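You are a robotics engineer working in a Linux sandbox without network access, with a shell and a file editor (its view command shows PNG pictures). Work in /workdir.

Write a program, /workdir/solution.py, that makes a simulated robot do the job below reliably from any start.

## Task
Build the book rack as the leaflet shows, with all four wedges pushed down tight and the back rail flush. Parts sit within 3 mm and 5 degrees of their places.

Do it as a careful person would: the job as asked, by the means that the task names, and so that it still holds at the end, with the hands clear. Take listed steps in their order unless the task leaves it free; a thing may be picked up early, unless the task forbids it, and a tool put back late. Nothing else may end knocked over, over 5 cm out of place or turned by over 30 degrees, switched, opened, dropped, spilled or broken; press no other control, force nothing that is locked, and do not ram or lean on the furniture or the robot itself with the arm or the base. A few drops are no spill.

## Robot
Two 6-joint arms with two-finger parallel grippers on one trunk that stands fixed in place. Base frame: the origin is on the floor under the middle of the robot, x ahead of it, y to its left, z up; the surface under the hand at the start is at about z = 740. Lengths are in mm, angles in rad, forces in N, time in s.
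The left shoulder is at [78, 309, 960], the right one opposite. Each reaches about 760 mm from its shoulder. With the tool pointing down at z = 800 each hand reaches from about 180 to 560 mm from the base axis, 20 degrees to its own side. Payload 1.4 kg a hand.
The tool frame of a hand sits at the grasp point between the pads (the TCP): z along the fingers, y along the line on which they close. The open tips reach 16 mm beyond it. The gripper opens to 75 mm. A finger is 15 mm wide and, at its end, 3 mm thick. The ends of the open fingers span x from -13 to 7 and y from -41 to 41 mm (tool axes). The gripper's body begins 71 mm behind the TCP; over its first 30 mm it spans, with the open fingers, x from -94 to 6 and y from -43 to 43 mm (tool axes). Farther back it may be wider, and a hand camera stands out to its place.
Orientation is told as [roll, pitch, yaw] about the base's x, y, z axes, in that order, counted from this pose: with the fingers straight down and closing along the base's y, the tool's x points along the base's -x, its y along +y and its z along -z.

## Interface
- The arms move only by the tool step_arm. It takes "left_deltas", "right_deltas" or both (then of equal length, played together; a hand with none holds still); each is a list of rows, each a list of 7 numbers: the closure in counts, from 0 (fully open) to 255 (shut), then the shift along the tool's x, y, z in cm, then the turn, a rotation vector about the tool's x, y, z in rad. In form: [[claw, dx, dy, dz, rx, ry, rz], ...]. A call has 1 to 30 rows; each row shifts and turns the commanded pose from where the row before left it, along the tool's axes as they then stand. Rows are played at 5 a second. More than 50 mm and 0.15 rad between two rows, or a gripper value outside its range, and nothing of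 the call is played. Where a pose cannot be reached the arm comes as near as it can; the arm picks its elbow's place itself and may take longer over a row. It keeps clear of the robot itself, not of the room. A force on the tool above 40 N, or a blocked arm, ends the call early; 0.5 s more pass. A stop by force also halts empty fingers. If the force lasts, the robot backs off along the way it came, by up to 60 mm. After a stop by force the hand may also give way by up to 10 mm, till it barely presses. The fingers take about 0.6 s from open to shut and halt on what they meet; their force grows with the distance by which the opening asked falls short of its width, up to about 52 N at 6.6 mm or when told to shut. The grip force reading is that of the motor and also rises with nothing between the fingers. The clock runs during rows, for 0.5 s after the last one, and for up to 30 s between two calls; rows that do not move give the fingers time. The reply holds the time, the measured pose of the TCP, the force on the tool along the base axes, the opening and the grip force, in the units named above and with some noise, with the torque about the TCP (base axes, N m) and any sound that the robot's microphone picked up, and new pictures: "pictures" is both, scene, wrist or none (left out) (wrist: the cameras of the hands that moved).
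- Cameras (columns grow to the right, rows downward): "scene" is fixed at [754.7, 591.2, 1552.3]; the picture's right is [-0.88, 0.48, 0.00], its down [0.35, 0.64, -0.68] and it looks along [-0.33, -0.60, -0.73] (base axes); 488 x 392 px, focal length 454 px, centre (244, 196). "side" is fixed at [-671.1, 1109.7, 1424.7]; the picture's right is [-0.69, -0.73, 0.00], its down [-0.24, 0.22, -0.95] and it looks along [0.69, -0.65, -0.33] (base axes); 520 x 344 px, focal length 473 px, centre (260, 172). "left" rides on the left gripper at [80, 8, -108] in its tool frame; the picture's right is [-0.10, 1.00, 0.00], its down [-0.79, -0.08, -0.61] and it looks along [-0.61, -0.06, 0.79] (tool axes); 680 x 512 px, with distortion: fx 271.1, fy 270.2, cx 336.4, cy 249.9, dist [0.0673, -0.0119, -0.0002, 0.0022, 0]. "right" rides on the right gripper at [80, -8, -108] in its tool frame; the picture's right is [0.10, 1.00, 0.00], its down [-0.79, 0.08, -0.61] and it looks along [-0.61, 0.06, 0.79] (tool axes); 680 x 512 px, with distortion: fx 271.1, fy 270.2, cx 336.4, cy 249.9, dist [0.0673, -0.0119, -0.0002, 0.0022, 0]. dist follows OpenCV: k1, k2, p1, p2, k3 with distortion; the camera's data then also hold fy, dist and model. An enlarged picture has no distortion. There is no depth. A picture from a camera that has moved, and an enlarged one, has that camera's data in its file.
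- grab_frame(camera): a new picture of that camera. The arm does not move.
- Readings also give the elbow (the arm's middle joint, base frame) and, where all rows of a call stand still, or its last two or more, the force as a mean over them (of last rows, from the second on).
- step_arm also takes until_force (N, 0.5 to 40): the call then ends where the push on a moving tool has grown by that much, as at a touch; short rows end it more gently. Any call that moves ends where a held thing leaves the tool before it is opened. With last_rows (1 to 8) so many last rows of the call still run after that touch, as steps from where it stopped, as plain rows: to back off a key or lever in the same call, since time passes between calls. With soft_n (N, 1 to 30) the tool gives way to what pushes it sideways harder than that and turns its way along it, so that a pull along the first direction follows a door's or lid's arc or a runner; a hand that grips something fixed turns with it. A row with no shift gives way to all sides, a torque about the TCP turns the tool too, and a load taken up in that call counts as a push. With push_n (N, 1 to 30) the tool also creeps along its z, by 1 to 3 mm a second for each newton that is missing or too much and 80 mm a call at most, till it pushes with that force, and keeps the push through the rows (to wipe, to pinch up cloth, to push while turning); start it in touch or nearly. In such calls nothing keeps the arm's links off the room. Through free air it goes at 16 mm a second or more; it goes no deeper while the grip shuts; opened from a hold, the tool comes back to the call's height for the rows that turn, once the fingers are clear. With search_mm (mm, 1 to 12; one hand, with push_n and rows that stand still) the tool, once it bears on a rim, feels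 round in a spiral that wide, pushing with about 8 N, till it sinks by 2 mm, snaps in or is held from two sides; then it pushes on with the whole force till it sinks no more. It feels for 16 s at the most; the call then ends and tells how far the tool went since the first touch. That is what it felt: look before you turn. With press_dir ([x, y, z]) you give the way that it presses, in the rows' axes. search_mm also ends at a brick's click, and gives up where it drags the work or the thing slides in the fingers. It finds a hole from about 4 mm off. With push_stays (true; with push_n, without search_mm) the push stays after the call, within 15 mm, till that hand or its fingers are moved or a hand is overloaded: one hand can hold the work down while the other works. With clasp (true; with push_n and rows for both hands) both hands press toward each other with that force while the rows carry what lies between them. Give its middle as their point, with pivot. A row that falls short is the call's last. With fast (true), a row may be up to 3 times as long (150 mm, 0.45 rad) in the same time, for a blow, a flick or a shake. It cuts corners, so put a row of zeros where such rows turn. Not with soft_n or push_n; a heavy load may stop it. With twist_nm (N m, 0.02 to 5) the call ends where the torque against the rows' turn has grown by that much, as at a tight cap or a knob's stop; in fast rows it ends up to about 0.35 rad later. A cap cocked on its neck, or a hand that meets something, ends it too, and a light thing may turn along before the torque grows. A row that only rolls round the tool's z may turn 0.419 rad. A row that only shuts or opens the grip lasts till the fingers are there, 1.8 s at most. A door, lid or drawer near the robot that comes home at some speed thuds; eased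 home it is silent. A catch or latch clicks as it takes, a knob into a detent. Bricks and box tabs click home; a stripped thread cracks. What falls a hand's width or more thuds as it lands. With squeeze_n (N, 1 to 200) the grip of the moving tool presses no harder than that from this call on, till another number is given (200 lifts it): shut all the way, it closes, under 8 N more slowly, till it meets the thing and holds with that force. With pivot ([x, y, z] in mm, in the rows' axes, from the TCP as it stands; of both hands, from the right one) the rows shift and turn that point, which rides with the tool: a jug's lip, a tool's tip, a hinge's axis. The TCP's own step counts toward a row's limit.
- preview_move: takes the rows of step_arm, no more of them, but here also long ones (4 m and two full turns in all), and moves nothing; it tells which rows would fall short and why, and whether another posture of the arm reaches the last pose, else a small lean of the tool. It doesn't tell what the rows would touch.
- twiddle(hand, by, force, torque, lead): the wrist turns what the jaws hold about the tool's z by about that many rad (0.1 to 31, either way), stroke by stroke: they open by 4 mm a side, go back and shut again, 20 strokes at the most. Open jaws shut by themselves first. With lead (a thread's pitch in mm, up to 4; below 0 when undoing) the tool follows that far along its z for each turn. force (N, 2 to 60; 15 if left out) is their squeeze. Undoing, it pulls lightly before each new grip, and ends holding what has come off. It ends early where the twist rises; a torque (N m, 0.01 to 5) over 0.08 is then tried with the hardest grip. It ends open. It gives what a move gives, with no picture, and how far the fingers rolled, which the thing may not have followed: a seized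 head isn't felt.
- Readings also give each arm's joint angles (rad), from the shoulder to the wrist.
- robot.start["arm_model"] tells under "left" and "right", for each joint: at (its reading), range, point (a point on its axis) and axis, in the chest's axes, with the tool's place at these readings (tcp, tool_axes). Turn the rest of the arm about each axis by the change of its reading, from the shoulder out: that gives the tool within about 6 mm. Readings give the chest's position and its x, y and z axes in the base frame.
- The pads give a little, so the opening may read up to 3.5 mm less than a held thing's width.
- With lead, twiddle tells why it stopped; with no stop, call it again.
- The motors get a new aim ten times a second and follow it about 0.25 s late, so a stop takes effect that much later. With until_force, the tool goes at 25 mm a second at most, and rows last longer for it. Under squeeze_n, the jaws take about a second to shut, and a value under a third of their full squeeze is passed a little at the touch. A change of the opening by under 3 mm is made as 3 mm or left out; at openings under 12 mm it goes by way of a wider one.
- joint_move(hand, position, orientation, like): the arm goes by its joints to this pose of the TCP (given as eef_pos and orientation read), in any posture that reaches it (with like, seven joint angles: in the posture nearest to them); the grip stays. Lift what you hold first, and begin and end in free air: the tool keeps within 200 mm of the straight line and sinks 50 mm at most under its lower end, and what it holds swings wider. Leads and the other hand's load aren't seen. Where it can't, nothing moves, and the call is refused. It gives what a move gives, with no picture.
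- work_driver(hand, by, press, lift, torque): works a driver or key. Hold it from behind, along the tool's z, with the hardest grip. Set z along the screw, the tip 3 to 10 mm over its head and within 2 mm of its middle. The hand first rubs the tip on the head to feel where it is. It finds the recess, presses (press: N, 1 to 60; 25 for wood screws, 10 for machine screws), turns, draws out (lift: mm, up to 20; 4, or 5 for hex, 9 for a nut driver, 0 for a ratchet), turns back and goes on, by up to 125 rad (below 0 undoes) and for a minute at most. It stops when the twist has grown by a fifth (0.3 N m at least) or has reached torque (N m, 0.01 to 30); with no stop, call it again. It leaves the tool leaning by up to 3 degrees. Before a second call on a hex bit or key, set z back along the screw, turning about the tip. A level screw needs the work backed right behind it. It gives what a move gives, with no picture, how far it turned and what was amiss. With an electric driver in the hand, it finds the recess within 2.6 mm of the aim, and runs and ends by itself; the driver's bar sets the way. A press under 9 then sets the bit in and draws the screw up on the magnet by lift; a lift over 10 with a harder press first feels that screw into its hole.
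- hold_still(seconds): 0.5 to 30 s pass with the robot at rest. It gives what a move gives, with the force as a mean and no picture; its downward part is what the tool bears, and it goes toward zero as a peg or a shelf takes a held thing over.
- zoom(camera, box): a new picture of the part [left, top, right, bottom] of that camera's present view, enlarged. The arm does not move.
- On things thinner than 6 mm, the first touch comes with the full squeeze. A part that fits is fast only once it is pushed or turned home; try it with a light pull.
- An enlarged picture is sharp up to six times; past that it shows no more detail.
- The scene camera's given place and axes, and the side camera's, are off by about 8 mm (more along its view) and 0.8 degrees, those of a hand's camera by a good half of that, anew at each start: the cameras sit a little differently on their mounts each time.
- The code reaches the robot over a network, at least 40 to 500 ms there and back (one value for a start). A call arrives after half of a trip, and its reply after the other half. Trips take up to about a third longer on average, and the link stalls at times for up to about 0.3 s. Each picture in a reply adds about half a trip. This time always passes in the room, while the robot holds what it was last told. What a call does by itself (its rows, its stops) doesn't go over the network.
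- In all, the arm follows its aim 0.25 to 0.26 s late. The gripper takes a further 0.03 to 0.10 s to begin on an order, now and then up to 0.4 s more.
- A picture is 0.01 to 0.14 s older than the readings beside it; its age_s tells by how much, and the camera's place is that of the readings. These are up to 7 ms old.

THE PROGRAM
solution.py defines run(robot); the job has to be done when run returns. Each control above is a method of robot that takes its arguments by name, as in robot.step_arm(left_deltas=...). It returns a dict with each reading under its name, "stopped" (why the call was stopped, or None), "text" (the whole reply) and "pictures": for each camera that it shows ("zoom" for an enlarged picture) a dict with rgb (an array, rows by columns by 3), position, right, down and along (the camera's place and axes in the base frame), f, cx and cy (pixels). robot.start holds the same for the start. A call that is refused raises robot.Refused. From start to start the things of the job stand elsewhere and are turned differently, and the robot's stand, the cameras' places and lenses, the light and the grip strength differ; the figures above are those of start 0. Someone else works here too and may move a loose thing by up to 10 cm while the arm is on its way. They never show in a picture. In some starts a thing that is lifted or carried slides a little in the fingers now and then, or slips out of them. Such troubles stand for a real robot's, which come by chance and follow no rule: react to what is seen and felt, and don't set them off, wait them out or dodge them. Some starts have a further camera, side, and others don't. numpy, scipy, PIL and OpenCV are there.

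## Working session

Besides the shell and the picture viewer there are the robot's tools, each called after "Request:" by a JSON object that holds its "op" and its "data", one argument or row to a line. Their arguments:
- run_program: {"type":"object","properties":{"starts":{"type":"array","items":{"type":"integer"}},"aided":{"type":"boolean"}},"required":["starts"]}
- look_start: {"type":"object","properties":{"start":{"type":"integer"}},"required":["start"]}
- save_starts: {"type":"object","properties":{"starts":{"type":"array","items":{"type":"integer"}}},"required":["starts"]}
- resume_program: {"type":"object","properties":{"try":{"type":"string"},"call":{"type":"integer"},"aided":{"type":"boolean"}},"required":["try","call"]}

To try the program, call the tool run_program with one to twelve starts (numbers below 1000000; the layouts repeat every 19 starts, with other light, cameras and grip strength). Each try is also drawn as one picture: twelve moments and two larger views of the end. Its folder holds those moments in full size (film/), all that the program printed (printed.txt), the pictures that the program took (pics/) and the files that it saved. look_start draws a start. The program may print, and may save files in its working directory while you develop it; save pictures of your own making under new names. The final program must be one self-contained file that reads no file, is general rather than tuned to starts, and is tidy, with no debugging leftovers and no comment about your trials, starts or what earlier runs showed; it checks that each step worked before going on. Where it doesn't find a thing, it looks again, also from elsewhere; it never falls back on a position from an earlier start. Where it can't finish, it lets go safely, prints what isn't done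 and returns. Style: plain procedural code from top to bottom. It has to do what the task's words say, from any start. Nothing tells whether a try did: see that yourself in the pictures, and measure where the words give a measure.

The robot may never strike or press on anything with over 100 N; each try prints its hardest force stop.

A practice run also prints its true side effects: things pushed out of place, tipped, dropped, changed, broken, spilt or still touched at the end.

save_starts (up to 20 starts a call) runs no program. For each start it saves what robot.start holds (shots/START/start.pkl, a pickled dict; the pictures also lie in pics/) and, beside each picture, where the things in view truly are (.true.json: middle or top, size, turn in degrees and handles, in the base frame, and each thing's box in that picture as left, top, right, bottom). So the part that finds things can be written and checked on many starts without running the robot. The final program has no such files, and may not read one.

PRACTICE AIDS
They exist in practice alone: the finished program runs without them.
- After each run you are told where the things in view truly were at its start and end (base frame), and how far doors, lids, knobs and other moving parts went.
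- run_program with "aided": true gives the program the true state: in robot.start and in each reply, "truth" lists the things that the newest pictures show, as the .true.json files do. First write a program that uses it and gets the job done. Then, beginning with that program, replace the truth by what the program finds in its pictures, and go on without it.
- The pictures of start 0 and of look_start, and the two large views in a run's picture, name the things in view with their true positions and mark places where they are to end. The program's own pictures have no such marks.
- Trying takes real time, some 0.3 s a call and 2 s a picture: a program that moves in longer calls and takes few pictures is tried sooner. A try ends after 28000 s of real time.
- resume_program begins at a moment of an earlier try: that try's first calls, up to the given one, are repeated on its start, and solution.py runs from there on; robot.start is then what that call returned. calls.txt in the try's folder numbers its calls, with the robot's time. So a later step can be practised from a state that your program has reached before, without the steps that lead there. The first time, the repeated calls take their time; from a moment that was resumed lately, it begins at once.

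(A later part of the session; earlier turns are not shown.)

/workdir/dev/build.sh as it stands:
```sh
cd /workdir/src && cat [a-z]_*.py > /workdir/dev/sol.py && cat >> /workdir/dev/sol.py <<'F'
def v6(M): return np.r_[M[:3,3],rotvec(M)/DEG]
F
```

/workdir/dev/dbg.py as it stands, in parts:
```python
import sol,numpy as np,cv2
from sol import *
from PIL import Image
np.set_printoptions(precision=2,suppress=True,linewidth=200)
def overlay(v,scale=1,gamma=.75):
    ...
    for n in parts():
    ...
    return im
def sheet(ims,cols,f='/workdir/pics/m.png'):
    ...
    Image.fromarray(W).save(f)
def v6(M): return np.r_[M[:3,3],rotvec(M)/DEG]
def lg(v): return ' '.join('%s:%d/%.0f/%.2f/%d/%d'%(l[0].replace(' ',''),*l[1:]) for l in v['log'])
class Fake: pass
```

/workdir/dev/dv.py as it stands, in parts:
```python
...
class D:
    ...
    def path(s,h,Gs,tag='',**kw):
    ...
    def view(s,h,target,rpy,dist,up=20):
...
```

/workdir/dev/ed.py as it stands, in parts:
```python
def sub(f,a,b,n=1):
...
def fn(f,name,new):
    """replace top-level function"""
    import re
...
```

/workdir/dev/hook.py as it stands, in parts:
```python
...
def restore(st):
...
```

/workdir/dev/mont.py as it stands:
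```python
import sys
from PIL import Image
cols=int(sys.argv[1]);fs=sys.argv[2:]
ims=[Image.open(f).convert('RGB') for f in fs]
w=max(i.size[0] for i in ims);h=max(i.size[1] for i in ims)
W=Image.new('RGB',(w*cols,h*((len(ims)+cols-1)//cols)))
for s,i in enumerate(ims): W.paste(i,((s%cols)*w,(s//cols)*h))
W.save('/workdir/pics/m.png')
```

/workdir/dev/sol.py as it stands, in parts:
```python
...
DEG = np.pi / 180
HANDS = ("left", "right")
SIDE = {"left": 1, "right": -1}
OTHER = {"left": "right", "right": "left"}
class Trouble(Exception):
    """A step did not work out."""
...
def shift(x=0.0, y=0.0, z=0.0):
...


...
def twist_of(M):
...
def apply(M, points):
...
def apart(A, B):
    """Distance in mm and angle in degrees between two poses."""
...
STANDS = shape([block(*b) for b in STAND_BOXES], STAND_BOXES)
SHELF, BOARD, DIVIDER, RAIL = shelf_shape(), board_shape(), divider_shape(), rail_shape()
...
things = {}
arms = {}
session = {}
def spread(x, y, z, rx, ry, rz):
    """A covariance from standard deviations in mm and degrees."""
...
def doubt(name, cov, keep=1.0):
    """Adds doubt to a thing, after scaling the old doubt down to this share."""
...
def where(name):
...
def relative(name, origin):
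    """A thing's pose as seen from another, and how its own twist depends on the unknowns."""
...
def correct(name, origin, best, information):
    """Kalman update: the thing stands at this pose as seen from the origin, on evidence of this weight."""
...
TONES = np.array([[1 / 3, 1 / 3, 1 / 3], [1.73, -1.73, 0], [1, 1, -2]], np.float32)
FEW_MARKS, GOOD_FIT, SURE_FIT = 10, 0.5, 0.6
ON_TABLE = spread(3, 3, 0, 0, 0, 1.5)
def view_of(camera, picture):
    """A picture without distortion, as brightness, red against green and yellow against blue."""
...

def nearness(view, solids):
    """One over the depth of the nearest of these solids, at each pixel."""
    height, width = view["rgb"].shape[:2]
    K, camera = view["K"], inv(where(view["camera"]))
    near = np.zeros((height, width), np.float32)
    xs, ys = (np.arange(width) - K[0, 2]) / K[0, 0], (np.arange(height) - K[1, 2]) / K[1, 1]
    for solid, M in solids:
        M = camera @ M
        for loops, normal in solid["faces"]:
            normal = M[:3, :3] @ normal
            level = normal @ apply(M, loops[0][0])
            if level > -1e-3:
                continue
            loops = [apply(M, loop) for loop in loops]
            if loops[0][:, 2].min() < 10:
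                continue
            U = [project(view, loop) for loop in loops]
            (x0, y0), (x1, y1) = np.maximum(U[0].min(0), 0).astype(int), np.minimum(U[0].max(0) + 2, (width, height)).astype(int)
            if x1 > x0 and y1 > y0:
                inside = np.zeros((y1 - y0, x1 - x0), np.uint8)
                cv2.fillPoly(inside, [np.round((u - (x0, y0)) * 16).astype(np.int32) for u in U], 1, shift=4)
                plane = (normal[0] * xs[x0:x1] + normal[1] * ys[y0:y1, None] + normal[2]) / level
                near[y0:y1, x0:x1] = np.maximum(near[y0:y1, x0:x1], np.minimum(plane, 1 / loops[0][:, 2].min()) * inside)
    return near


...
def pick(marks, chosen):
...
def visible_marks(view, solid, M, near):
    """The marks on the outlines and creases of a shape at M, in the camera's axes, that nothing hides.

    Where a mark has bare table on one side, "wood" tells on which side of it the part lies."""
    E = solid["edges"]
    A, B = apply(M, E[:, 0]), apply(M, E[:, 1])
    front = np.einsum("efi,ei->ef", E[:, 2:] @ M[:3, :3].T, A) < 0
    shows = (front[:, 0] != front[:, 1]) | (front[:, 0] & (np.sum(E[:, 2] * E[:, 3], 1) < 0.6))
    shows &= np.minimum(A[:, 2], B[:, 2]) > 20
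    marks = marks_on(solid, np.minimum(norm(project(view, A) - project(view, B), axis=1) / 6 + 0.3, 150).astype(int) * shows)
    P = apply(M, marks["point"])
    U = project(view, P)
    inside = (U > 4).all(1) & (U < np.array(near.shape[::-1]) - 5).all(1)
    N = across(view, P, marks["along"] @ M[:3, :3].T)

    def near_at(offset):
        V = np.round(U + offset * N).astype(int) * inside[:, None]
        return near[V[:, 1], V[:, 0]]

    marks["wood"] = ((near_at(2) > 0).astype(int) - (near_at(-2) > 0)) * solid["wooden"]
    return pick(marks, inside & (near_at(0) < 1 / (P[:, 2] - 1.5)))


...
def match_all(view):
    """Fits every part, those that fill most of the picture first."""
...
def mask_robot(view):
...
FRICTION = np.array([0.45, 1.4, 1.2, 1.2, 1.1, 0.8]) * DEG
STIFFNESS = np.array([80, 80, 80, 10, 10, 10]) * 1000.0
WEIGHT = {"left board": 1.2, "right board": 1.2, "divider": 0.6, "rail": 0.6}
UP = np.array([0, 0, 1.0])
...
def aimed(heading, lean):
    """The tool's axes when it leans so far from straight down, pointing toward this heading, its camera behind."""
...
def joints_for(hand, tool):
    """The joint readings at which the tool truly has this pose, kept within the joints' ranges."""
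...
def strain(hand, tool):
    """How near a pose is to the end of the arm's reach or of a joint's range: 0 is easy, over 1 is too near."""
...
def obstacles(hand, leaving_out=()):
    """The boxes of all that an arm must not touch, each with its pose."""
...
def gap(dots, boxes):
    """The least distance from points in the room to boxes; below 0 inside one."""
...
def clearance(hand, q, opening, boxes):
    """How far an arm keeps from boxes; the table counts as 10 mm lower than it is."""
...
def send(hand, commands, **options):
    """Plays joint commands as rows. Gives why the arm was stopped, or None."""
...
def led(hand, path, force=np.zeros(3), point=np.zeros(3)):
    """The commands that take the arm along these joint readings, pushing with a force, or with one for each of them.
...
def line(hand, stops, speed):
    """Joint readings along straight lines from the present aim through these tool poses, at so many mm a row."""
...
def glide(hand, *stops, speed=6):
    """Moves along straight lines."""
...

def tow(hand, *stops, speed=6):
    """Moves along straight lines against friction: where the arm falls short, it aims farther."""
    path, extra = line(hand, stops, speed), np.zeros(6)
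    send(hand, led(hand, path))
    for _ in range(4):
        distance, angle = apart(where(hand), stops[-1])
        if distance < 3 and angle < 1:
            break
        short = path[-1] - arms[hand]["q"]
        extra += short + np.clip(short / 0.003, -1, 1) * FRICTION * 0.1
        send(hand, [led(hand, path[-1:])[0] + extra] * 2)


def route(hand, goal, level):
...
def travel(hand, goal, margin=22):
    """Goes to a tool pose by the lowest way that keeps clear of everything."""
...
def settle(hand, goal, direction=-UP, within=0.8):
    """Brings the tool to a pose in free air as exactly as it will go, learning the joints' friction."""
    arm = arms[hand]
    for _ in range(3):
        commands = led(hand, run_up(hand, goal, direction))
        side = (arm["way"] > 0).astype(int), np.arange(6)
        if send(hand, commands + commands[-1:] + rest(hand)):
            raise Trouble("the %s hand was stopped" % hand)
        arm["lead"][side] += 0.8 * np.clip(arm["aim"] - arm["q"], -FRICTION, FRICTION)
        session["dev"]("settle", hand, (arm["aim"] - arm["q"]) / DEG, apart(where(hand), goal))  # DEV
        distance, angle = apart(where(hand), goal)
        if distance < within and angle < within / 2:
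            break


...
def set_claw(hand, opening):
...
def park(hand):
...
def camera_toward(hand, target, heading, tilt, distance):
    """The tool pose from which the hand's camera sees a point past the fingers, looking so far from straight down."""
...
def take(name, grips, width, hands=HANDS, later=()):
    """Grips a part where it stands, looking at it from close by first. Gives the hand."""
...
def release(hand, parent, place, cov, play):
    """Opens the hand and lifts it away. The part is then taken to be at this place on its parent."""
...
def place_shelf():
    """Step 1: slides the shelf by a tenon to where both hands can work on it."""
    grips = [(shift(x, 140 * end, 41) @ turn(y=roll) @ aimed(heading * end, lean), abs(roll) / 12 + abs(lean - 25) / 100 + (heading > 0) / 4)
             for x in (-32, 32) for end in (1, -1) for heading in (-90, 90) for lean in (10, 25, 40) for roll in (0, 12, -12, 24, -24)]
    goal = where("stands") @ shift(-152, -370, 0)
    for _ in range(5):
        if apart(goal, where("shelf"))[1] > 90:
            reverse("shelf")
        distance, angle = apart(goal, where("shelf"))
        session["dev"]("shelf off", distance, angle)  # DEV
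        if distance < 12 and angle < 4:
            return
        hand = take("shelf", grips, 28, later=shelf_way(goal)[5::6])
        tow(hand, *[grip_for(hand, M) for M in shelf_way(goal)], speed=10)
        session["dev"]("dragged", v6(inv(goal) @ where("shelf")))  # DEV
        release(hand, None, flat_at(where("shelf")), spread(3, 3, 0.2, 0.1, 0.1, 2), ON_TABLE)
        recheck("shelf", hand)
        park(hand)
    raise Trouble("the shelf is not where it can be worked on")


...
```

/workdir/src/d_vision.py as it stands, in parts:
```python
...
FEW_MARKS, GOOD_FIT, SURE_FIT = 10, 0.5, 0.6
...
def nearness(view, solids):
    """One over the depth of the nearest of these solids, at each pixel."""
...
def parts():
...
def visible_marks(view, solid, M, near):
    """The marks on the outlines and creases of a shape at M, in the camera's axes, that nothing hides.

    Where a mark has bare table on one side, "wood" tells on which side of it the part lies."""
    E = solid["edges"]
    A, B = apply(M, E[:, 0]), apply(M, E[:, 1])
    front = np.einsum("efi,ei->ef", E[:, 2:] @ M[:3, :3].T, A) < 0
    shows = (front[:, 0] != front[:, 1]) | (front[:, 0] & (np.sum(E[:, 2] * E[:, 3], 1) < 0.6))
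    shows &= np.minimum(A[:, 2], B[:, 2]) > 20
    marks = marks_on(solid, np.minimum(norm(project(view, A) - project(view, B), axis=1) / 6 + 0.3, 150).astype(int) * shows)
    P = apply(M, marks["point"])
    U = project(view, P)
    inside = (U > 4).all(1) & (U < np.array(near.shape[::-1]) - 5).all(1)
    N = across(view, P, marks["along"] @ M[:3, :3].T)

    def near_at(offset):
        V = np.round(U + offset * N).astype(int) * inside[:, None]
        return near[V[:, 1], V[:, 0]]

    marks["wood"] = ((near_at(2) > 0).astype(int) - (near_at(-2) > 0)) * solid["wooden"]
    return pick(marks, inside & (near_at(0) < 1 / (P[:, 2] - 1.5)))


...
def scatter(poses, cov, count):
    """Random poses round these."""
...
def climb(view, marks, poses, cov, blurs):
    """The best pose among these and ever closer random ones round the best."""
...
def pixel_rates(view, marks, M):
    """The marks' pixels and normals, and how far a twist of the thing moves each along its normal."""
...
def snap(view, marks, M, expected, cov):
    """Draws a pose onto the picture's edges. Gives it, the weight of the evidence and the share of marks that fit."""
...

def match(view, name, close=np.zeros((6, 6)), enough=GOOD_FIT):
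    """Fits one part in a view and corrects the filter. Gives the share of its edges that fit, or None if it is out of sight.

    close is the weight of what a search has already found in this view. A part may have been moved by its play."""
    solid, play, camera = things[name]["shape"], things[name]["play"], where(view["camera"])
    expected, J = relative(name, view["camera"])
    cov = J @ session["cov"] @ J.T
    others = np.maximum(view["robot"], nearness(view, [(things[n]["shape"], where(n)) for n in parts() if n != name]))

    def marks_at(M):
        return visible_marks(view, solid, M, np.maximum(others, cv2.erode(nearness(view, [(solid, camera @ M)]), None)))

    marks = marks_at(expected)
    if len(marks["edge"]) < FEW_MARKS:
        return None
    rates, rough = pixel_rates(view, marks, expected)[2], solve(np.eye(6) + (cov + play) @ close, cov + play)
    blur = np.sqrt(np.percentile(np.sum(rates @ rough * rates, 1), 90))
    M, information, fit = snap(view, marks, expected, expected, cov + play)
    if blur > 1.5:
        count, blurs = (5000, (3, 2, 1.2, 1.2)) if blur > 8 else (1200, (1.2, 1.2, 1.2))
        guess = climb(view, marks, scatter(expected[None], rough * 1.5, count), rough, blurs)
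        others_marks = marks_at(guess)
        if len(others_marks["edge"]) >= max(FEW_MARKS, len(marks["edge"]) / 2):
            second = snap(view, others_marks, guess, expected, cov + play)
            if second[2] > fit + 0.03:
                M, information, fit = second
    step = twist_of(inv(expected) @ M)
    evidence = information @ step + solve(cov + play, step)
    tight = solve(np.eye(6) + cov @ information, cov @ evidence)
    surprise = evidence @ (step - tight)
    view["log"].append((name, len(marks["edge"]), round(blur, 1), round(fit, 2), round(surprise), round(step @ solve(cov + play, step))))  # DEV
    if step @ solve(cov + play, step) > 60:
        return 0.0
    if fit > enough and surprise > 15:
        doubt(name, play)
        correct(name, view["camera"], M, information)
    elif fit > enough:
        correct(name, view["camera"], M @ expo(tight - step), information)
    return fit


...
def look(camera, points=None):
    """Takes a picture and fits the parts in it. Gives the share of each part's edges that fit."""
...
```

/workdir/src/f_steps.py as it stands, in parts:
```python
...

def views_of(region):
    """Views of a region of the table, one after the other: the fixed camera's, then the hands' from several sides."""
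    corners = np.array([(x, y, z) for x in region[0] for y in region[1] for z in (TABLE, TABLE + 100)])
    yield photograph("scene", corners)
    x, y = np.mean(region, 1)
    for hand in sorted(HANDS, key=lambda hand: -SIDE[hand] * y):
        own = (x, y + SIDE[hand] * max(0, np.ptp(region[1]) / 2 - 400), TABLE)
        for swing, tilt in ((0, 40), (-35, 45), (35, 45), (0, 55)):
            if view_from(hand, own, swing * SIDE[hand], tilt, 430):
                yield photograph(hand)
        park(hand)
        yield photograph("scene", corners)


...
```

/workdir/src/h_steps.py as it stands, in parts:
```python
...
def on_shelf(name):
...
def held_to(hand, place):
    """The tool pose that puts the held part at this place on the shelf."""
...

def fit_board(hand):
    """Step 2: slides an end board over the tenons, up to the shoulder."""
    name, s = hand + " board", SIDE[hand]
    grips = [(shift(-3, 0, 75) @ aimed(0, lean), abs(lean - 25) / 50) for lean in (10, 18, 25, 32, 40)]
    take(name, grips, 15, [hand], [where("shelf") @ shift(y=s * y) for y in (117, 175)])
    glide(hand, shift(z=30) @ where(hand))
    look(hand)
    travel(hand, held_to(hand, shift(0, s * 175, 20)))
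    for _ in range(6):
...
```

View /workdir/pics/m.png

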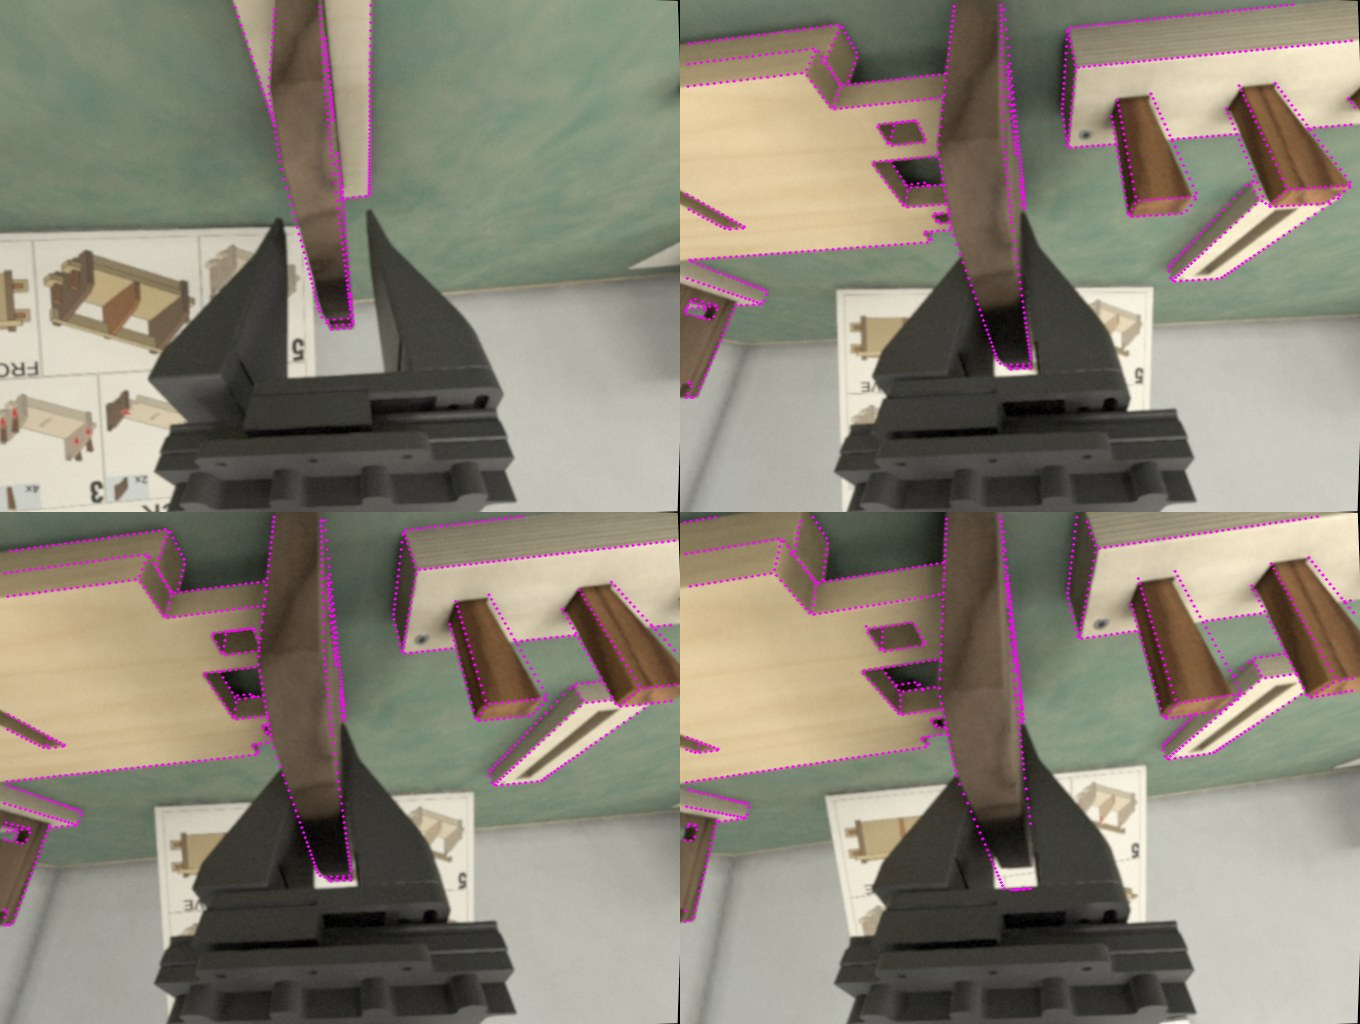

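```bash
cd /workdir; cat > /tmp/e.py <<'E'
import sys;sys.path.insert(0,'/workdir/dev')
from ed import *
sub('d_vision.py','''    front = np.einsum("efi,ei->ef", E[:, 2:] @ M[:3, :3].T, A) < 0
    shows = (front[:, 0] != front[:, 1]) | (front[:, 0] & (np.sum(E[:, 2] * E[:, 3], 1) < 0.6))
''','''    facing = -np.einsum("efi,ei->ef", E[:, 2:] @ M[:3, :3].T, (A + B) / norm(A + B, axis=1, keepdims=True))
    shows = (facing[:, 0] * facing[:, 1] < 0) | ((facing.min(1) > 0.13) & (np.sum(E[:, 2] * E[:, 3], 1) < 0.6))
''')
fn('d_vision.py','match','''
def match(view, name, close=np.zeros((6, 6)), enough=GOOD_FIT):
    """Fits one part in a view and corrects the filter. Gives the share of its edges that fit, or None if it is out of sight.

    close is the weight of what a search has already found in this view. The part counts as moved by its play
    only if that fits clearly better."""
    solid, camera = things[name]["shape"], where(view["camera"])
    expected, J = relative(name, view["camera"])
    others = np.maximum(view["robot"], nearness(view, [(things[n]["shape"], where(n)) for n in parts() if n != name]))

    def marks_at(M):
        return visible_marks(view, solid, M, np.maximum(others, cv2.erode(nearness(view, [(solid, camera @ M)]), None)))

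    def best_fit(cov):
        rough = solve(np.eye(6) + cov @ close, cov)
        blur = np.sqrt(np.percentile(np.sum(rates @ rough * rates, 1), 90))
        fits = [snap(view, marks, expected, expected, cov)]
        if blur > 1.5:
            count, blurs = (5000, (3, 2, 1.2, 1.2)) if blur > 8 else (1200, (1.2, 1.2, 1.2))
            guess = climb(view, marks, scatter(expected[None], rough * 1.5, count), rough, blurs)
            new_marks = marks_at(guess)
            if len(new_marks["edge"]) >= max(FEW_MARKS, len(marks["edge"]) / 2):
                fits.append(snap(view, new_marks, guess, expected, cov))
        M, information, fit = fits[-1] if fits[-1][2] > fits[0][2] + 0.03 else fits[0]
        step = twist_of(inv(expected) @ M)
        view["log"].append((name, len(marks["edge"]), round(blur, 1), round(fit, 2), 0, round(step @ solve(cov, step))))  # DEV
        return M, information, fit * (step @ solve(cov, step) < 60)

    marks = marks_at(expected)
    if len(marks["edge"]) < FEW_MARKS:
        return None
    rates, cov = pixel_rates(view, marks, expected)[2], J @ session["cov"] @ J.T
    M, information, fit = best_fit(cov)
    if fit < 0.85 and things[name]["play"].any():
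        moved = best_fit(cov + things[name]["play"])
        if moved[2] > max(fit + 0.08 + 2 / len(rates), enough):
            doubt(name, things[name]["play"])
            M, information, fit = moved
            view["log"].append(("MOVED", 0, 0, 0, 0, 0))  # DEV
    if fit > enough:
        correct(name, view["camera"], M, information)
    return fit
''')
sub('f_steps.py','''def views_of(''','''def watch(hand, target, heading, room=60):
    """Takes a free hand's camera to where it sees a point from about this heading, well clear of all else."""
    boxes, options = obstacles(hand), []
    for swing in (0, 15, -15, 30, -30, 45, -45):
        for tilt in (62, 52, 42):
            for distance in (260, 310, 370):
                goal = camera_toward(hand, target, heading + swing, tilt, distance)
                if strain(hand, goal) < 1:
                    options.append((strain(hand, goal) + abs(swing) / 60 + (62 - tilt) / 50 + distance / 250, goal))
    set_claw(hand, 75)
    for _, goal in sorted(options, key=lambda option: option[0]):
        sight = np.linspace(target, (goal @ arms[hand]["mount"])[:3, 3], 30)[3:]
        if gap(sight, boxes) > 0 and clearance(hand, joints_for(hand, goal), 75, boxes) > room:
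            return travel(hand, goal)
    raise Trouble("the %s hand finds no place to watch from" % hand)


def views_of(''')
fn('h_steps.py','fit_board','''
def inspect(points, touched=()):
    """Looks at some points of the rack with both hands' cameras. Parts that were touched may have moved."""
    for name in touched:
        doubt(name, things[name]["play"])
    fits = [look(hand, None if arms[hand]["holds"] else apply(where("shelf"), points)) for hand in HANDS]
    return {name: max(fit.get(name) or 0 for fit in fits) for name in parts()}


def fit_board(hand):
    """Step 2: slides an end board over the tenons, up to the shoulder."""
    name, s = hand + " board", SIDE[hand]
    grips = [(shift(-3, 0, 75) @ aimed(0, lean), abs(lean - 25) / 50) for lean in (10, 18, 25, 32, 40)]
    joint = [(x, s * y, z) for x in (-75, 75) for y in (80, 175) for z in (0, 125)]
    take(name, grips, 15, [hand], [where("shelf") @ shift(y=s * y) for y in (117, 175)])
    glide(hand, shift(z=30) @ where(hand))
    travel(hand, held_to(hand, shift(0, s * 176, 20)))
    watch(OTHER[hand], apply(where("shelf"), (0, s * 145, 45)), s * 75)
    inspect(joint, [name])
    for _ in range(6):
        settle(hand, held_to(hand, shift(0, s * 169, 4)), within=1.3)
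        inspect(joint)
        session["dev"]("hover", v6(on_shelf(name)))  # DEV
        glide(hand, held_to(hand, shift(0, s * 167, -1)), held_to(hand, shift(0, s * 145, -1)), speed=2.5)
        session["dev"]("in?", v6(on_shelf(name)))  # DEV
        inspect(joint, ["shelf"])
        session["dev"]("in", v6(on_shelf(name)))  # DEV
        if s * on_shelf(name)[1, 3] < 159:
            break
        glide(hand, held_to(hand, shift(0, s * 172, 8)))
    else:
        raise Trouble("the %s does not go onto the tenons" % name)
    for _ in range(3):
        tow(hand, held_to(hand, shift(0, s * 113, 0)), speed=4)
        session["dev"]("home?", v6(on_shelf(name)))  # DEV
        inspect(joint, ["shelf"])
        session["dev"]("home", v6(on_shelf(name)))  # DEV
        if s * on_shelf(name)[1, 3] < 118.7:
            break
    release(hand, "shelf", shift(y=s * 118), spread(0.7, 1, 0.2, 0.5, 0.2, 0.7), spread(0.3, 1, 0.1, 1, 0.1, 1))
    inspect(joint, ["shelf"])
    session["dev"]("left", v6(on_shelf(name)))  # DEV
    park(OTHER[hand])
    park(hand)
''')
E
python3 /tmp/e.py; sh dev/build.sh; sed -i "s#'%s:%d/%.0f/%.2f/%d/%d'%(l\[0\].replace(' ',''),\*l\[1:\])#'%s:%d/%.0f/%.2f/%d'%(l[0].replace(' ','').replace('board','B').replace('wedge','w'),*l[1:4],l[5])#" dev/dbg.py; tail -3 dev/dbg.py
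```

```text
def v6(M): return np.r_[M[:3,3],rotvec(M)/DEG]
def lg(v): return ' '.join('%s:%d/%.0f/%.2f/%d'%(l[0].replace(' ','').replace('board','B').replace('wedge','w'),*l[1:4],l[5]) for l in v['log'])
class Fake: pass
```

Request:
{"op": "resume_program", "data": {
  "try": "013_start3",
  "call": 67
}}

```text
start 3: the program ran to its end; ended at 484 s after 127 calls; force stops 5, the hardest at 53 N; side effects: none; picture: runs/017_start3/film.png
truly, at the start (base frame, mm): maple shelf middle [521.0, 83.0, 759.0], turned 96.0 degrees; walnut end board middle [565.0, 405.0, 806.0], turned -90.0 degrees; walnut end board middle [565.0, -165.0, 806.0], turned -90.0 degrees; cherry wedge middle [390.0, 410.0, 782.0], turned -90.0 degrees; cherry wedge middle [390.0, 360.0, 782.0], turned -90.0 degrees; cherry wedge middle [390.0, 310.0, 782.0], turned -90.0 degrees; cherry wedge middle [390.0, 260.0, 782.0], turned -90.0 degrees; cherry divider middle [565.0, -235.0, 793.0], turned -90.0 degrees; notched back rail middle [378.0, -49.0, 754.0], turned 73.0 degrees
truly, at the end (base frame, mm): maple shelf middle [428.0, 42.0, 759.0], turned 94.0 degrees; walnut end board middle [420.0, 168.0, 800.0], turned -86.0 degrees; walnut end board middle [437.0, -77.0, 800.0], turned -86.0 degrees; cherry wedge middle [390.0, 410.0, 782.0], turned -90.0 degrees; cherry wedge middle [390.0, 360.0, 782.0], turned -90.0 degrees; cherry wedge middle [390.0, 310.0, 782.0], turned -90.0 degrees; cherry wedge middle [390.0, 260.0, 782.0], turned -90.0 degrees; cherry divider middle [565.0, -235.0, 793.0], turned -90.0 degrees; notched back rail middle [468.0, -331.0, 754.0], turned 0.0 degrees; cherry cap middle [420.0, 640.0, 749.0], turned -90.0 degrees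; notched strip middle [420.0, 750.0, 748.0], turned -90.0 degrees; cherry cap middle [475.0, 640.0, 749.0], turned -90.0 degrees
calls 194 pics 46 t 483.9 real 451
```

```bash
cd /workdir; cut -c1-150 runs/017_start3/dev.txt
```

```text
67 0 grip left board 0.0 left
70 188 see left camera leftB:106/6/0.76/4 leftB:106/8/0.73/10 stands:67/0/1.00/2
71 192 settle left [ 0.08 -0.34  0.49 -0.37  0.05 -0.31] [1.04 0.43]
72 192 see left camera leftB:114/4/0.84/3 leftB:114/8/0.84/5 stands:59/0/0.97/2
73 195 grasp error [-0.56  0.26 -1.74  0.11  0.06 -0.06]
74 196 closed 14.5 [-0.6   0.66 -1.83  0.11  0.06 -0.06]
81 217 see left camera shelf:307/7/0.86/3 stands:249/1/0.96/6 leftB:126/6/0.80/0 leftB:126/8/0.79/0 w2:71/1/0.42/1 w2:71/4/0.48/1 w1:64/1/0.50/0 w1:64
82 217 see right camera shelf:555/9/0.50/0 shelf:555/14/0.50/0 leftB:273/2/0.85/24 leftB:273/8/0.83/7 stands:64/0/0.91/8
83 223 settle left [ 0.13 -0.19 -0.07  0.04  0.23  0.31] [1.62 0.36]
84 226 settle left [ 0.02 -0.09  0.18 -0.17  0.03  0.03] [0.3  0.09]
85 226 see left camera shelf:307/5/0.84/1 shelf:307/13/0.84/1 stands:272/1/0.97/1 leftB:127/0/0.82/0 leftB:127/6/0.82/0 w2:85/1/0.47/0 w2:85/4/0.47/1 
86 226 see right camera shelf:562/5/0.48/0 shelf:562/12/0.48/0 leftB:283/4/0.76/3 leftB:283/9/0.77/3 stands:51/0/1.00/4 w3:13/2/0.77/1 w3:13/2/0.92/3 
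86 226 hover [  0.57 168.5    3.88  -0.1   -0.09   0.04]
87 233 in? [  0.41 148.83   0.15   0.62  -0.11   0.26]
88 233 see left camera shelf:273/13/0.88/1 stands:263/2/0.98/1 leftB:127/0/0.80/0 leftB:127/6/0.83/0 w1:77/0/0.68/0 w1:77/4/0.69/0 w2:52/1/0.33/1 w2:5
89 233 see right camera shelf:516/5/0.40/1 shelf:516/12/0.44/0 leftB:268/4/0.69/2 leftB:268/10/0.69/2 stands:52/0/0.88/3 w2:16/1/0.81/1 w2:16/2/1.00/3
89 233 in [  0.39 149.26   0.15   0.62  -0.28   0.57]
92 241 home? [ -0.85 111.34   0.37  -0.04   0.37   0.4 ]
93 241 see left camera shelf:338/13/0.92/6 stands:221/2/0.98/16 leftB:104/0/0.88/0 rightB:66/0/0.77/1 rightB:66/2/0.80/5 w1:75/0/0.60/0 w1:75/4/0.67/1
94 241 see right camera shelf:402/5/0.34/2 shelf:402/12/0.41/0 leftB:312/4/0.60/0 leftB:312/10/0.60/0 stands:32/0/1.00/3 w1:19/0/0.95/0 w2:20/0/0.85/0
94 241 home [  0.33 117.49   0.21   0.17   0.22   0.18]
98 248 see left camera shelf:299/18/0.93/2 leftB:163/6/0.86/1 stands:172/3/0.98/1 w1:55/1/0.67/0 w1:55/5/0.73/0 rightB:13/0/1.00/0
99 248 see right camera shelf:401/4/0.35/0 shelf:401/12/0.40/0 leftB:340/4/0.62/4 leftB:340/5/0.62/2 stands:33/1/1.00/3 w1:21/0/0.90/1 w2:20/0/0.85/0 
99 248 left [  0.61 117.53   0.01  -0.2   -0.2    0.03]
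102 265 CHECKPOINT left real 95
102 265 grip right board 0.0 right
105 272 see right camera rightB:103/6/0.96/16 divider:124/2/0.97/20 stands:50/0/0.26/1 rail:50/1/0.80/11 rail:50/7/0.82/1
106 275 settle right [-0.14  0.49 -0.01  0.26 -0.14 -0.17] [5.49 0.73]
107 278 settle right [ 0.01  0.44 -0.26  0.27 -0.04 -0.02] [2.88 0.44]
108 281 settle right [-0.   -0.17  0.28 -0.16  0.11  0.2 ] [0.51 0.26]
109 281 see right camera rightB:113/5/0.99/2 divider:136/1/0.95/4 stands:55/0/0.35/2 rail:59/0/0.80/2 rail:59/8/0.81/0
110 284 grasp error [-0.64 -0.34 -1.37  0.08  0.02  0.32]
111 286 closed 14.5 [-0.86 -0.64 -1.38  0.08  0.03  0.32]
118 303 see left camera shelf:544/9/0.44/1 shelf:544/14/0.44/0 rightB:279/11/0.81/3 rightB:279/14/0.85/2 rail:25/4/1.00/0 stands:120/3/0.86/1 divider:
119 303 see right camera shelf:355/5/0.89/7 rail:213/1/0.99/10 rightB:117/2/0.97/8 stands:57/0/1.00/2 divider:51/0/0.96/13
120 309 settle right [-0.06  1.23  1.03 -2.28 -0.66  0.06] [10.85  0.66]
121 312 settle right [-0.21  1.34  0.64 -1.86 -0.92  0.05] [10.16  0.89]
122 315 settle right [-0.31  1.19 -0.08 -1.16  0.11 -0.1 ] [7.07 0.29]
123 315 see left camera shelf:549/1/0.44/15 shelf:549/12/0.45/1 rightB:279/3/0.35/19 rightB:279/9/0.82/2 MOVED:0/0/0.00/0 rail:22/0/1.00/1 stands:112/
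124 315 see right camera shelf:341/4/0.91/9 rightB:128/1/0.95/4 rail:204/0/0.99/4 stands:64/0/1.00/0 divider:63/0/0.94/6
124 315 hover [   1.08 -165.95   11.89   -0.13   -4.1     0.37]
125 322 in? [ -11.2  -163.91    6.24   -3.48    2.55   -0.03]
126 322 see left camera shelf:547/12/0.44/1 shelf:547/16/0.45/1 rightB:283/3/0.19/25 rightB:283/9/0.74/14 MOVED:0/0/0.00/0 rail:20/1/1.00/0 stands:109
127 322 see right camera shelf:336/10/0.88/3 rightB:119/1/0.97/6 rail:190/1/0.99/2 stands:56/0/1.00/1 divider:57/0/0.91/1
127 322 in [   1.29 -165.83    8.36   -3.85   -7.03    0.21]
129 330 settle right [ 0.18  0.22  0.7  -0.55  0.96  0.29] [5.15 1.02]
130 333 settle right [ 0.14  0.19  0.76 -0.31  0.93  0.49] [5.91 1.15]
131 336 settle right [ 0.01  0.38  0.4  -0.24  0.65  0.13] [5.08 0.86]
132 336 see left camera shelf:551/1/0.43/10 shelf:551/12/0.43/1 rightB:273/4/0.17/7 rightB:273/9/0.73/9 MOVED:0/0/0.00/0 rail:32/0/1.00/0 stands:109/0
133 336 see right camera shelf:332/4/0.91/3 rightB:108/1/0.98/2 rail:183/1/0.99/3 stands:58/0/1.00/0 divider:45/0/0.96/1
133 336 hover [  12.57 -163.8     9.71    1.2    -8.67    0.24]
134 344 in? [   0.25 -161.38    7.6    -2.58    0.43   -0.59]
135 344 see left camera shelf:552/12/0.43/1 shelf:552/16/0.43/1 rightB:252/4/0.22/1 rightB:252/9/0.71/9 MOVED:0/0/0.00/0 rail:33/1/1.00/0 stands:108/1
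136 344 see right camera shelf:263/10/0.94/4 rightB:89/2/0.98/2 rail:178/1/0.99/3 stands:53/0/1.00/0 divider:42/0/0.88/2
136 344 in [  12.63 -164.56    9.18   -2.86   -8.23   -0.34]
138 352 settle right [ 0.14  0.2   0.75 -0.51 -0.73  0.36] [5.54 0.86]
139 355 settle right [ 0.21  0.37  0.49 -0.33 -1.17  0.33] [6.59 1.26]
140 358 settle right [ 0.3   0.72 -0.08  0.13 -1.26  0.42] [7.31 1.45]
141 358 see left camera shelf:547/3/0.43/2 shelf:547/12/0.43/1 rightB:239/4/0.32/23 rightB:239/9/0.82/7 MOVED:0/0/0.00/0 rail:37/2/1.00/0 stands:118/1
142 358 see right camera shelf:283/3/0.97/2 rightB:102/1/0.99/5 rail:189/1/0.98/1 stands:46/0/1.00/0 divider:35/0/0.86/0
142 358 hover [  15.86 -175.04    9.7    -0.58   -8.72    0.02]
143 366 in? [  -8.98 -159.96    7.26   -2.37    2.54   -1.6 ]
144 366 see left camera shelf:538/12/0.43/3 shelf:538/17/0.44/2 rightB:255/4/0.22/15 rightB:255/9/0.74/13 MOVED:0/0/0.00/0 rail:27/1/0.93/0 stands:109
145 366 see right camera shelf:215/8/0.97/2 rightB:85/1/0.95/1 rail:193/2/0.99/1 divider:36/0/0.78/0 divider:36/2/0.83/1 stands:42/0/1.00/1
145 366 in [   8.04 -164.31    8.78   -2.48   -7.62   -0.47]
147 375 settle right [ 0.22  0.4  -1.67 -3.52  1.87 -0.64] [8.47 2.48]
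148 378 settle right [ 0.2  -0.44  0.28 -4.05  1.47 -0.61] [10.83  2.56]
149 382 settle right [ 0.13  0.6  -1.29 -2.36  1.17 -0.51] [12.58  3.34]
150 382 see left camera shelf:543/2/0.36/12 shelf:543/12/0.45/2 rightB:249/4/0.43/4 rightB:249/9/0.65/2 MOVED:0/0/0.00/0 rail:44/1/1.00/0 stands:98/1/
151 382 see right camera shelf:218/3/0.97/10 rightB:102/1/1.00/1 rail:141/1/0.70/27 rail:141/6/0.96/3 MOVED:0/0/0.00/0 stands:50/0/0.14/2 divider:54/1
151 382 hover [  11.93 -161.53   -0.88    2.44   -0.19   -0.51]
152 390 in? [  -2.98 -158.96   -1.45   -1.97    1.24   -0.19]
153 390 see left camera shelf:529/12/0.45/3 shelf:529/17/0.45/2 rightB:237/2/0.62/5 rightB:237/9/0.65/2 rail:30/1/0.60/13 rail:30/4/1.00/2 MOVED:0/0/0
154 390 see right camera shelf:210/8/0.99/1 rightB:107/0/0.96/1 rail:174/4/0.98/3 stands:43/1/1.00/7 divider:55/1/0.75/20 divider:55/3/0.89/6 MOVED:0/
154 390 in [  -0.79 -162.41   -0.29   -2.37    0.98   -0.07]
156 398 settle right [-0.22 -0.73 -0.24 -0.67  0.59 -0.34] [6.86 1.2 ]
157 401 settle right [-0.07 -0.74 -0.24 -0.67  0.71  0.07] [6.26 1.23]
158 405 settle right [-0.13 -0.55 -0.43 -0.34  0.28  0.09] [5.75 0.75]
159 405 see left camera shelf:554/2/0.44/3 shelf:554/12/0.44/1 rightB:247/3/0.63/2 rightB:247/9/0.65/1 rail:23/1/1.00/0 stands:107/1/0.93/1
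160 405 see right camera shelf:204/2/0.98/1 rightB:108/0/1.00/1 rail:169/1/0.96/9 stands:42/0/1.00/1 divider:36/0/0.92/2
160 405 hover [  -2.36 -166.89   -0.31    0.39    0.39   -0.07]
161 410 in? [  -0.22 -157.55   -1.01   -2.41    0.36    0.15]
162 410 see left camera shelf:526/12/0.40/1 shelf:526/16/0.40/1 rightB:235/3/0.64/5 rightB:235/9/0.65/2 rail:35/0/1.00/0 stands:98/0/0.91/0
163 410 see right camera shelf:212/8/0.97/0 rightB:109/0/0.97/0 rail:162/1/0.98/4 stands:45/0/1.00/1 divider:59/0/0.86/2
163 410 in [   0.1  -159.16    0.11   -2.64    0.2     0.06]
165 419 settle right [-0.32 -0.39  0.21  0.05  0.31  0.15] [6.63 1.11]
166 422 settle right [-0.15 -0.33  0.33  0.49  0.22  0.15] [8.01 1.65]
167 425 settle right [-0.15  0.15 -0.29  1.14 -0.06  0.11] [8.46 2.13]
168 425 see left camera shelf:556/1/0.08/1 shelf:556/12/0.43/2 rightB:251/3/0.47/2 rightB:251/9/0.53/3 rail:37/0/1.00/2 stands:99/0/0.94/0 divider:11/
169 425 see right camera shelf:218/3/0.79/60 shelf:218/9/0.97/6 MOVED:0/0/0.00/0 rightB:78/0/1.00/2 rail:145/3/0.98/7 stands:51/0/1.00/0 divider:56/0/
169 425 hover [   2.53 -159.71   -0.14    1.18   -2.33   -1.13]
170 432 in? [  18.54 -145.74   -1.94    0.9    -3.34   -0.66]
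171 432 see left camera shelf:503/12/0.39/9 shelf:503/16/0.39/5 rightB:259/3/0.30/8 rightB:259/9/0.60/7 MOVED:0/0/0.00/0 rail:68/1/0.99/1 stands:95/1/
172 432 see right camera shelf:216/8/0.97/10 rightB:80/1/0.92/5 stands:63/2/1.00/0 divider:84/1/0.90/2 rail:80/0/0.98/2
172 432 in [   0.65 -149.4     0.52    0.03   -0.57   -4.44]
173 436 STOPPED step_arm stopped in row 6 (right hand): the force on the tool passed its limit at 42 N (the readings are from after the stop); the com
174 438 STOPPED step_arm stopped in row 5 (right hand): the force on the tool passed its limit at 50 N (the readings are from after the stop); the com
175 440 STOPPED step_arm stopped in row 6 (right hand): the force on the tool passed its limit at 48 N (the readings are from after the stop); the com
176 441 STOPPED step_arm stopped in row 5 (right hand): the force on the tool passed its limit at 49 N (the readings are from after the stop); the com
177 443 STOPPED step_arm stopped in row 5 (right hand): the force on the tool passed its limit at 53 N (the readings are from after the stop); the com
177 443 home? [  14.69 -129.46   -3.43   -0.12   -8.12    0.35]
178 443 see left camera shelf:416/12/0.39/11 shelf:416/17/0.39/6 rightB:264/4/0.14/16 rightB:264/10/0.57/12 MOVED:0/0/0.00/0 rail:98/1/1.00/0 stands:9
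179 443 see right camera shelf:194/9/0.99/9 rightB:74/3/0.92/6 divider:130/2/0.85/17 divider:130/4/0.85/8 stands:87/0/1.00/4 rail:22/0/0.91/1
179 443 home [   0.17 -138.34    2.44   -0.     -0.22    0.11]
184 454 home? [  -6.47 -109.24    0.92   -0.01    0.74    0.46]
185 454 see left camera shelf:277/12/0.32/2 shelf:277/16/0.21/1 rightB:303/4/0.52/9 rightB:303/11/0.50/3 rail:124/0/0.98/3 stands:69/0/0.99/0
186 454 see right camera shelf:210/9/0.88/12 rightB:80/0/0.91/3 stands:108/1/0.98/6 divider:91/0/0.77/4 divider:91/3/0.75/1 leftB:19/0/0.89/2
186 454 home [  -0.64 -118.49    0.79   -0.27    0.3     0.59]
190 464 see left camera rightB:281/12/0.55/0 rightB:281/12/0.55/0 shelf:256/3/0.35/1 shelf:256/11/0.35/1 rail:133/0/0.99/1 stands:45/0/0.84/1 divider:
191 464 see right camera shelf:231/6/0.90/2 rightB:118/4/0.96/1 stands:106/1/1.00/6 divider:45/0/0.89/1
191 464 left [   0.57 -118.71    0.01   -0.22   -0.05   -0.02]
194 484 CHECKPOINT right real 451
```

```bash
cd /workdir; R=runs/017_start3/ov; python3 dev/mont.py 2 $R/0086.jpg $R/0099.jpg $R/0123.jpg $R/0085.jpg
```

```text
(no output)
```

View /workdir/pics/m.png

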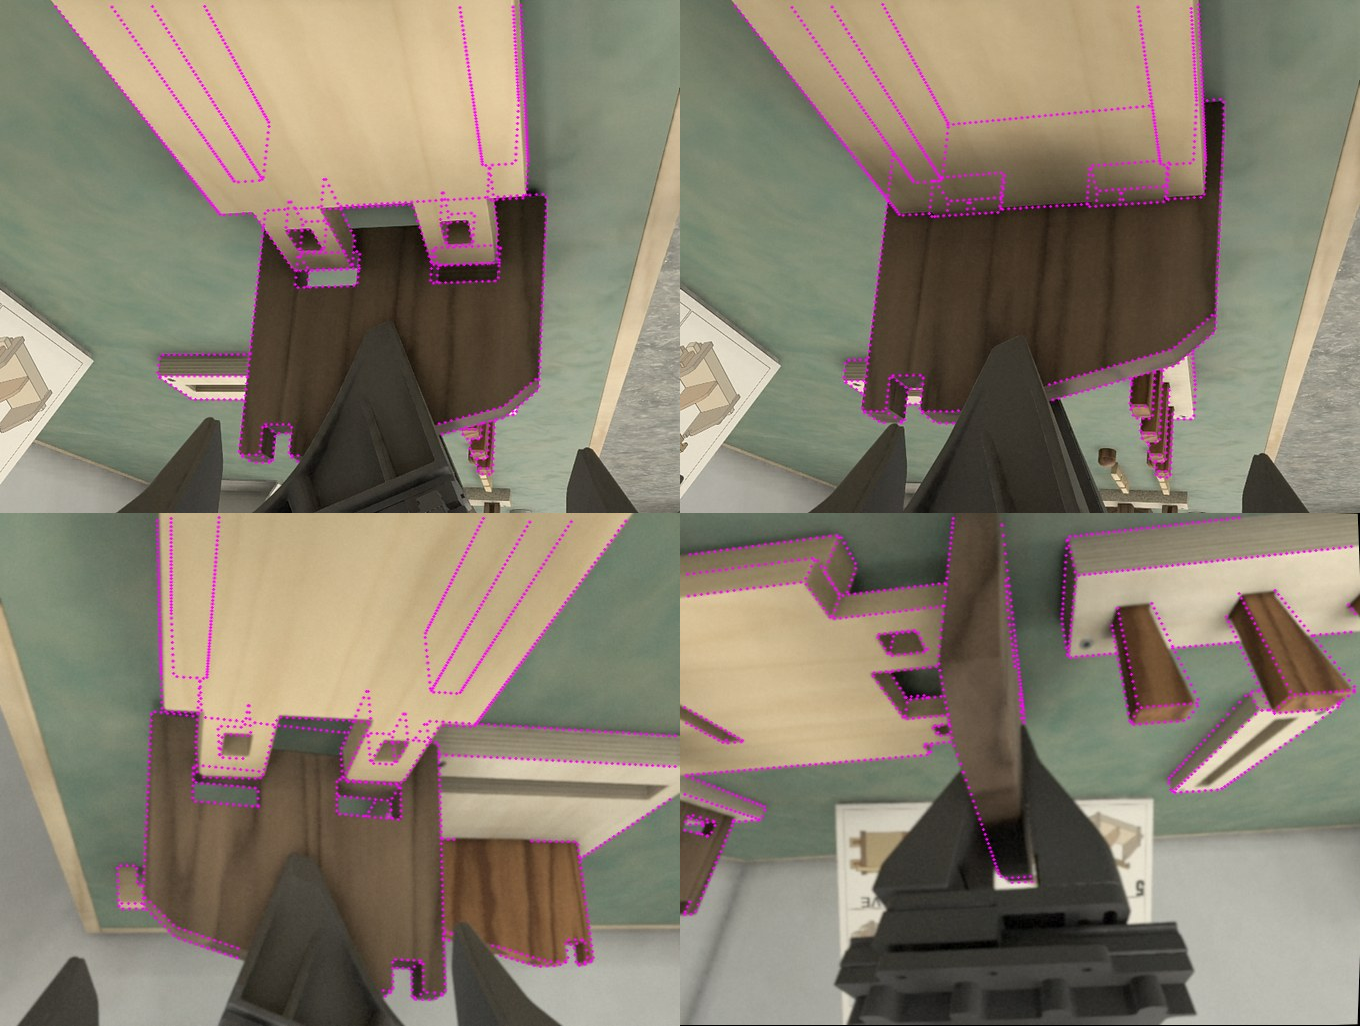

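```bash
cd /workdir; cat > /tmp/e.py <<'E'
import sys;sys.path.insert(0,'/workdir/dev')
from ed import *
sub('d_vision.py','''def nearness(''','''def before_lens(loop):
    """The part of a polygon, in the camera's axes, that lies ahead of the lens."""
    if loop[:, 2].min() >= NEAREST:
        return loop
    corners = []
    for a, b in zip(loop, np.roll(loop, -1, 0)):
        if a[2] >= NEAREST:
            corners.append(a)
        if (a[2] >= NEAREST) != (b[2] >= NEAREST):
            corners.append(a + (b - a) * (NEAREST - a[2]) / (b[2] - a[2]))
    return np.array(corners)


def nearness(''')
sub('d_vision.py','''            loops = [apply(M, loop) for loop in loops]
            if loops[0][:, 2].min() < 10:
                continue
''','''            loops = [loop for loop in (before_lens(apply(M, loop)) for loop in loops) if len(loop)]
            if not loops:
                continue
''')
sub('d_vision.py','''    shows &= np.minimum(A[:, 2], B[:, 2]) > 20
''','''    shows &= np.maximum(A[:, 2], B[:, 2]) > NEAREST
''')
sub('d_vision.py','''    inside = (U > 4).all(1) &''','''    inside = (P[:, 2] > NEAREST) & (U > 4).all(1) &''')
sub('d_vision.py','''    return pick(marks, inside & (near_at(0) < 1 / (P[:, 2] - 1.5)))''','''    return pick(marks, inside & (near_at(0) * (P[:, 2] - 1.5) < 1))''')
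sub('d_vision.py','''FEW_MARKS, GOOD_FIT, SURE_FIT = 10, 0.5, 0.6''','''NEAREST, FEW_MARKS, GOOD_FIT, SURE_FIT = 30, 10, 0.5, 0.6''')
fn('e_motion.py','tow','''
def tow(hand, *stops, speed=6):
    """Moves along straight lines against friction: where the arm falls short it aims farther, up to a light pull."""
    path, extra = line(hand, stops, speed), np.zeros(6)
    stopped = send(hand, led(hand, path))
    for _ in range(4):
        distance, angle = apart(where(hand), stops[-1])
        if stopped or (distance < 3 and angle < 1):
            break
        short = path[-1] - arms[hand]["q"]
        extra = np.clip(extra + short + np.clip(short / 0.003, -1, 1) * FRICTION * 0.1, -LIGHT_PULL, LIGHT_PULL)
        stopped = send(hand, [led(hand, path[-1:])[0] + extra] * 2)
''')
sub('e_motion.py','''WEIGHT =''','''LIGHT_PULL = np.array([1.5, 1.5, 1.5, 6, 6, 4]) * DEG
WEIGHT =''')
sub('e_motion.py','''        arm["lead"][side] += 0.8 * np.clip(arm["aim"] - arm["q"], -FRICTION, FRICTION)
''','''        arm["lead"][side] += 0.7 * (arm["aim"] - arm["q"])
        arm["lead"] = np.clip(arm["lead"], np.outer([-1.6, 0.4], FRICTION), np.outer([-0.4, 1.6], FRICTION))
''')
sub('h_steps.py','shift(-152, -370, 0)','shift(-166, -376, 0)')
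sub('h_steps.py','''        if distance < 12 and angle < 4:
''','''        room = min(gap(apply(where("shelf") @ shift(y=y), BOARD["dots"]), [(STANDS["boxes"], where("stands"))]) for y in (-176, 176))
        if distance < 12 and angle < 3 and room > 9:
''')
E
python3 /tmp/e.py; sh dev/build.sh
cat > dev/re.py <<'E'
E
rm dev/re.py
cat > dev/rv.py <<'E'
"""re-match a saved view: rv.py run call [x0 y0 x1 y1 scale]"""
import sys,pickle;sys.path.insert(0,'/workdir/dev')
import sol,dbg,hook,glob
from sol import *
def load(run,n):
    st,cam,K,png=pickle.load(open(glob.glob('/workdir/runs/%03d_*/ov/%04d.pkl'%(int(run),int(n)))[0],'rb'))
    hook.restore(st);rgb=cv2.imdecode(png,1)
    v=view_of(cam.split()[0],dict(rgb=rgb,f=K[0,0],fy=K[1,1],cx=K[0,2]+.5,cy=K[1,2]+.5))
    return mask_robot(v)
if __name__=='__main__':
    ims=[]
    for a in sys.argv[2:]:
        a=[int(x) for x in a.split(',')]
        v=load(sys.argv[1],a[0]);match_all(v);print(dbg.lg(v))
        if len(a)>1:
            s=a[5];ims.append(dbg.overlay(v,s)[a[2]*s:a[4]*s,a[1]*s:a[3]*s])
        else: ims.append(dbg.overlay(v))
    dbg.sheet(ims,min(2,len(ims)))
E
python3 dev/rv.py 17 86 85,400,60,630,230,3
```

```text
shelf:259/5/0.99/0 leftB:194/0/0.96/8 stands:51/0/1.00/1 w3:13/2/0.85/2 w3:13/2/0.92/3 w4:16/1/0.81/3 w4:16/2/0.94/2
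shelf:307/5/0.84/1 shelf:307/13/0.84/1 stands:272/1/0.97/1 leftB:127/0/0.82/0 leftB:127/6/0.82/0 w2:85/1/0.47/0 w2:85/4/0.47/1 w1:73/1/0.64/1 w1:73/4/0.64/0 rightB:42/0/0.86/1
```

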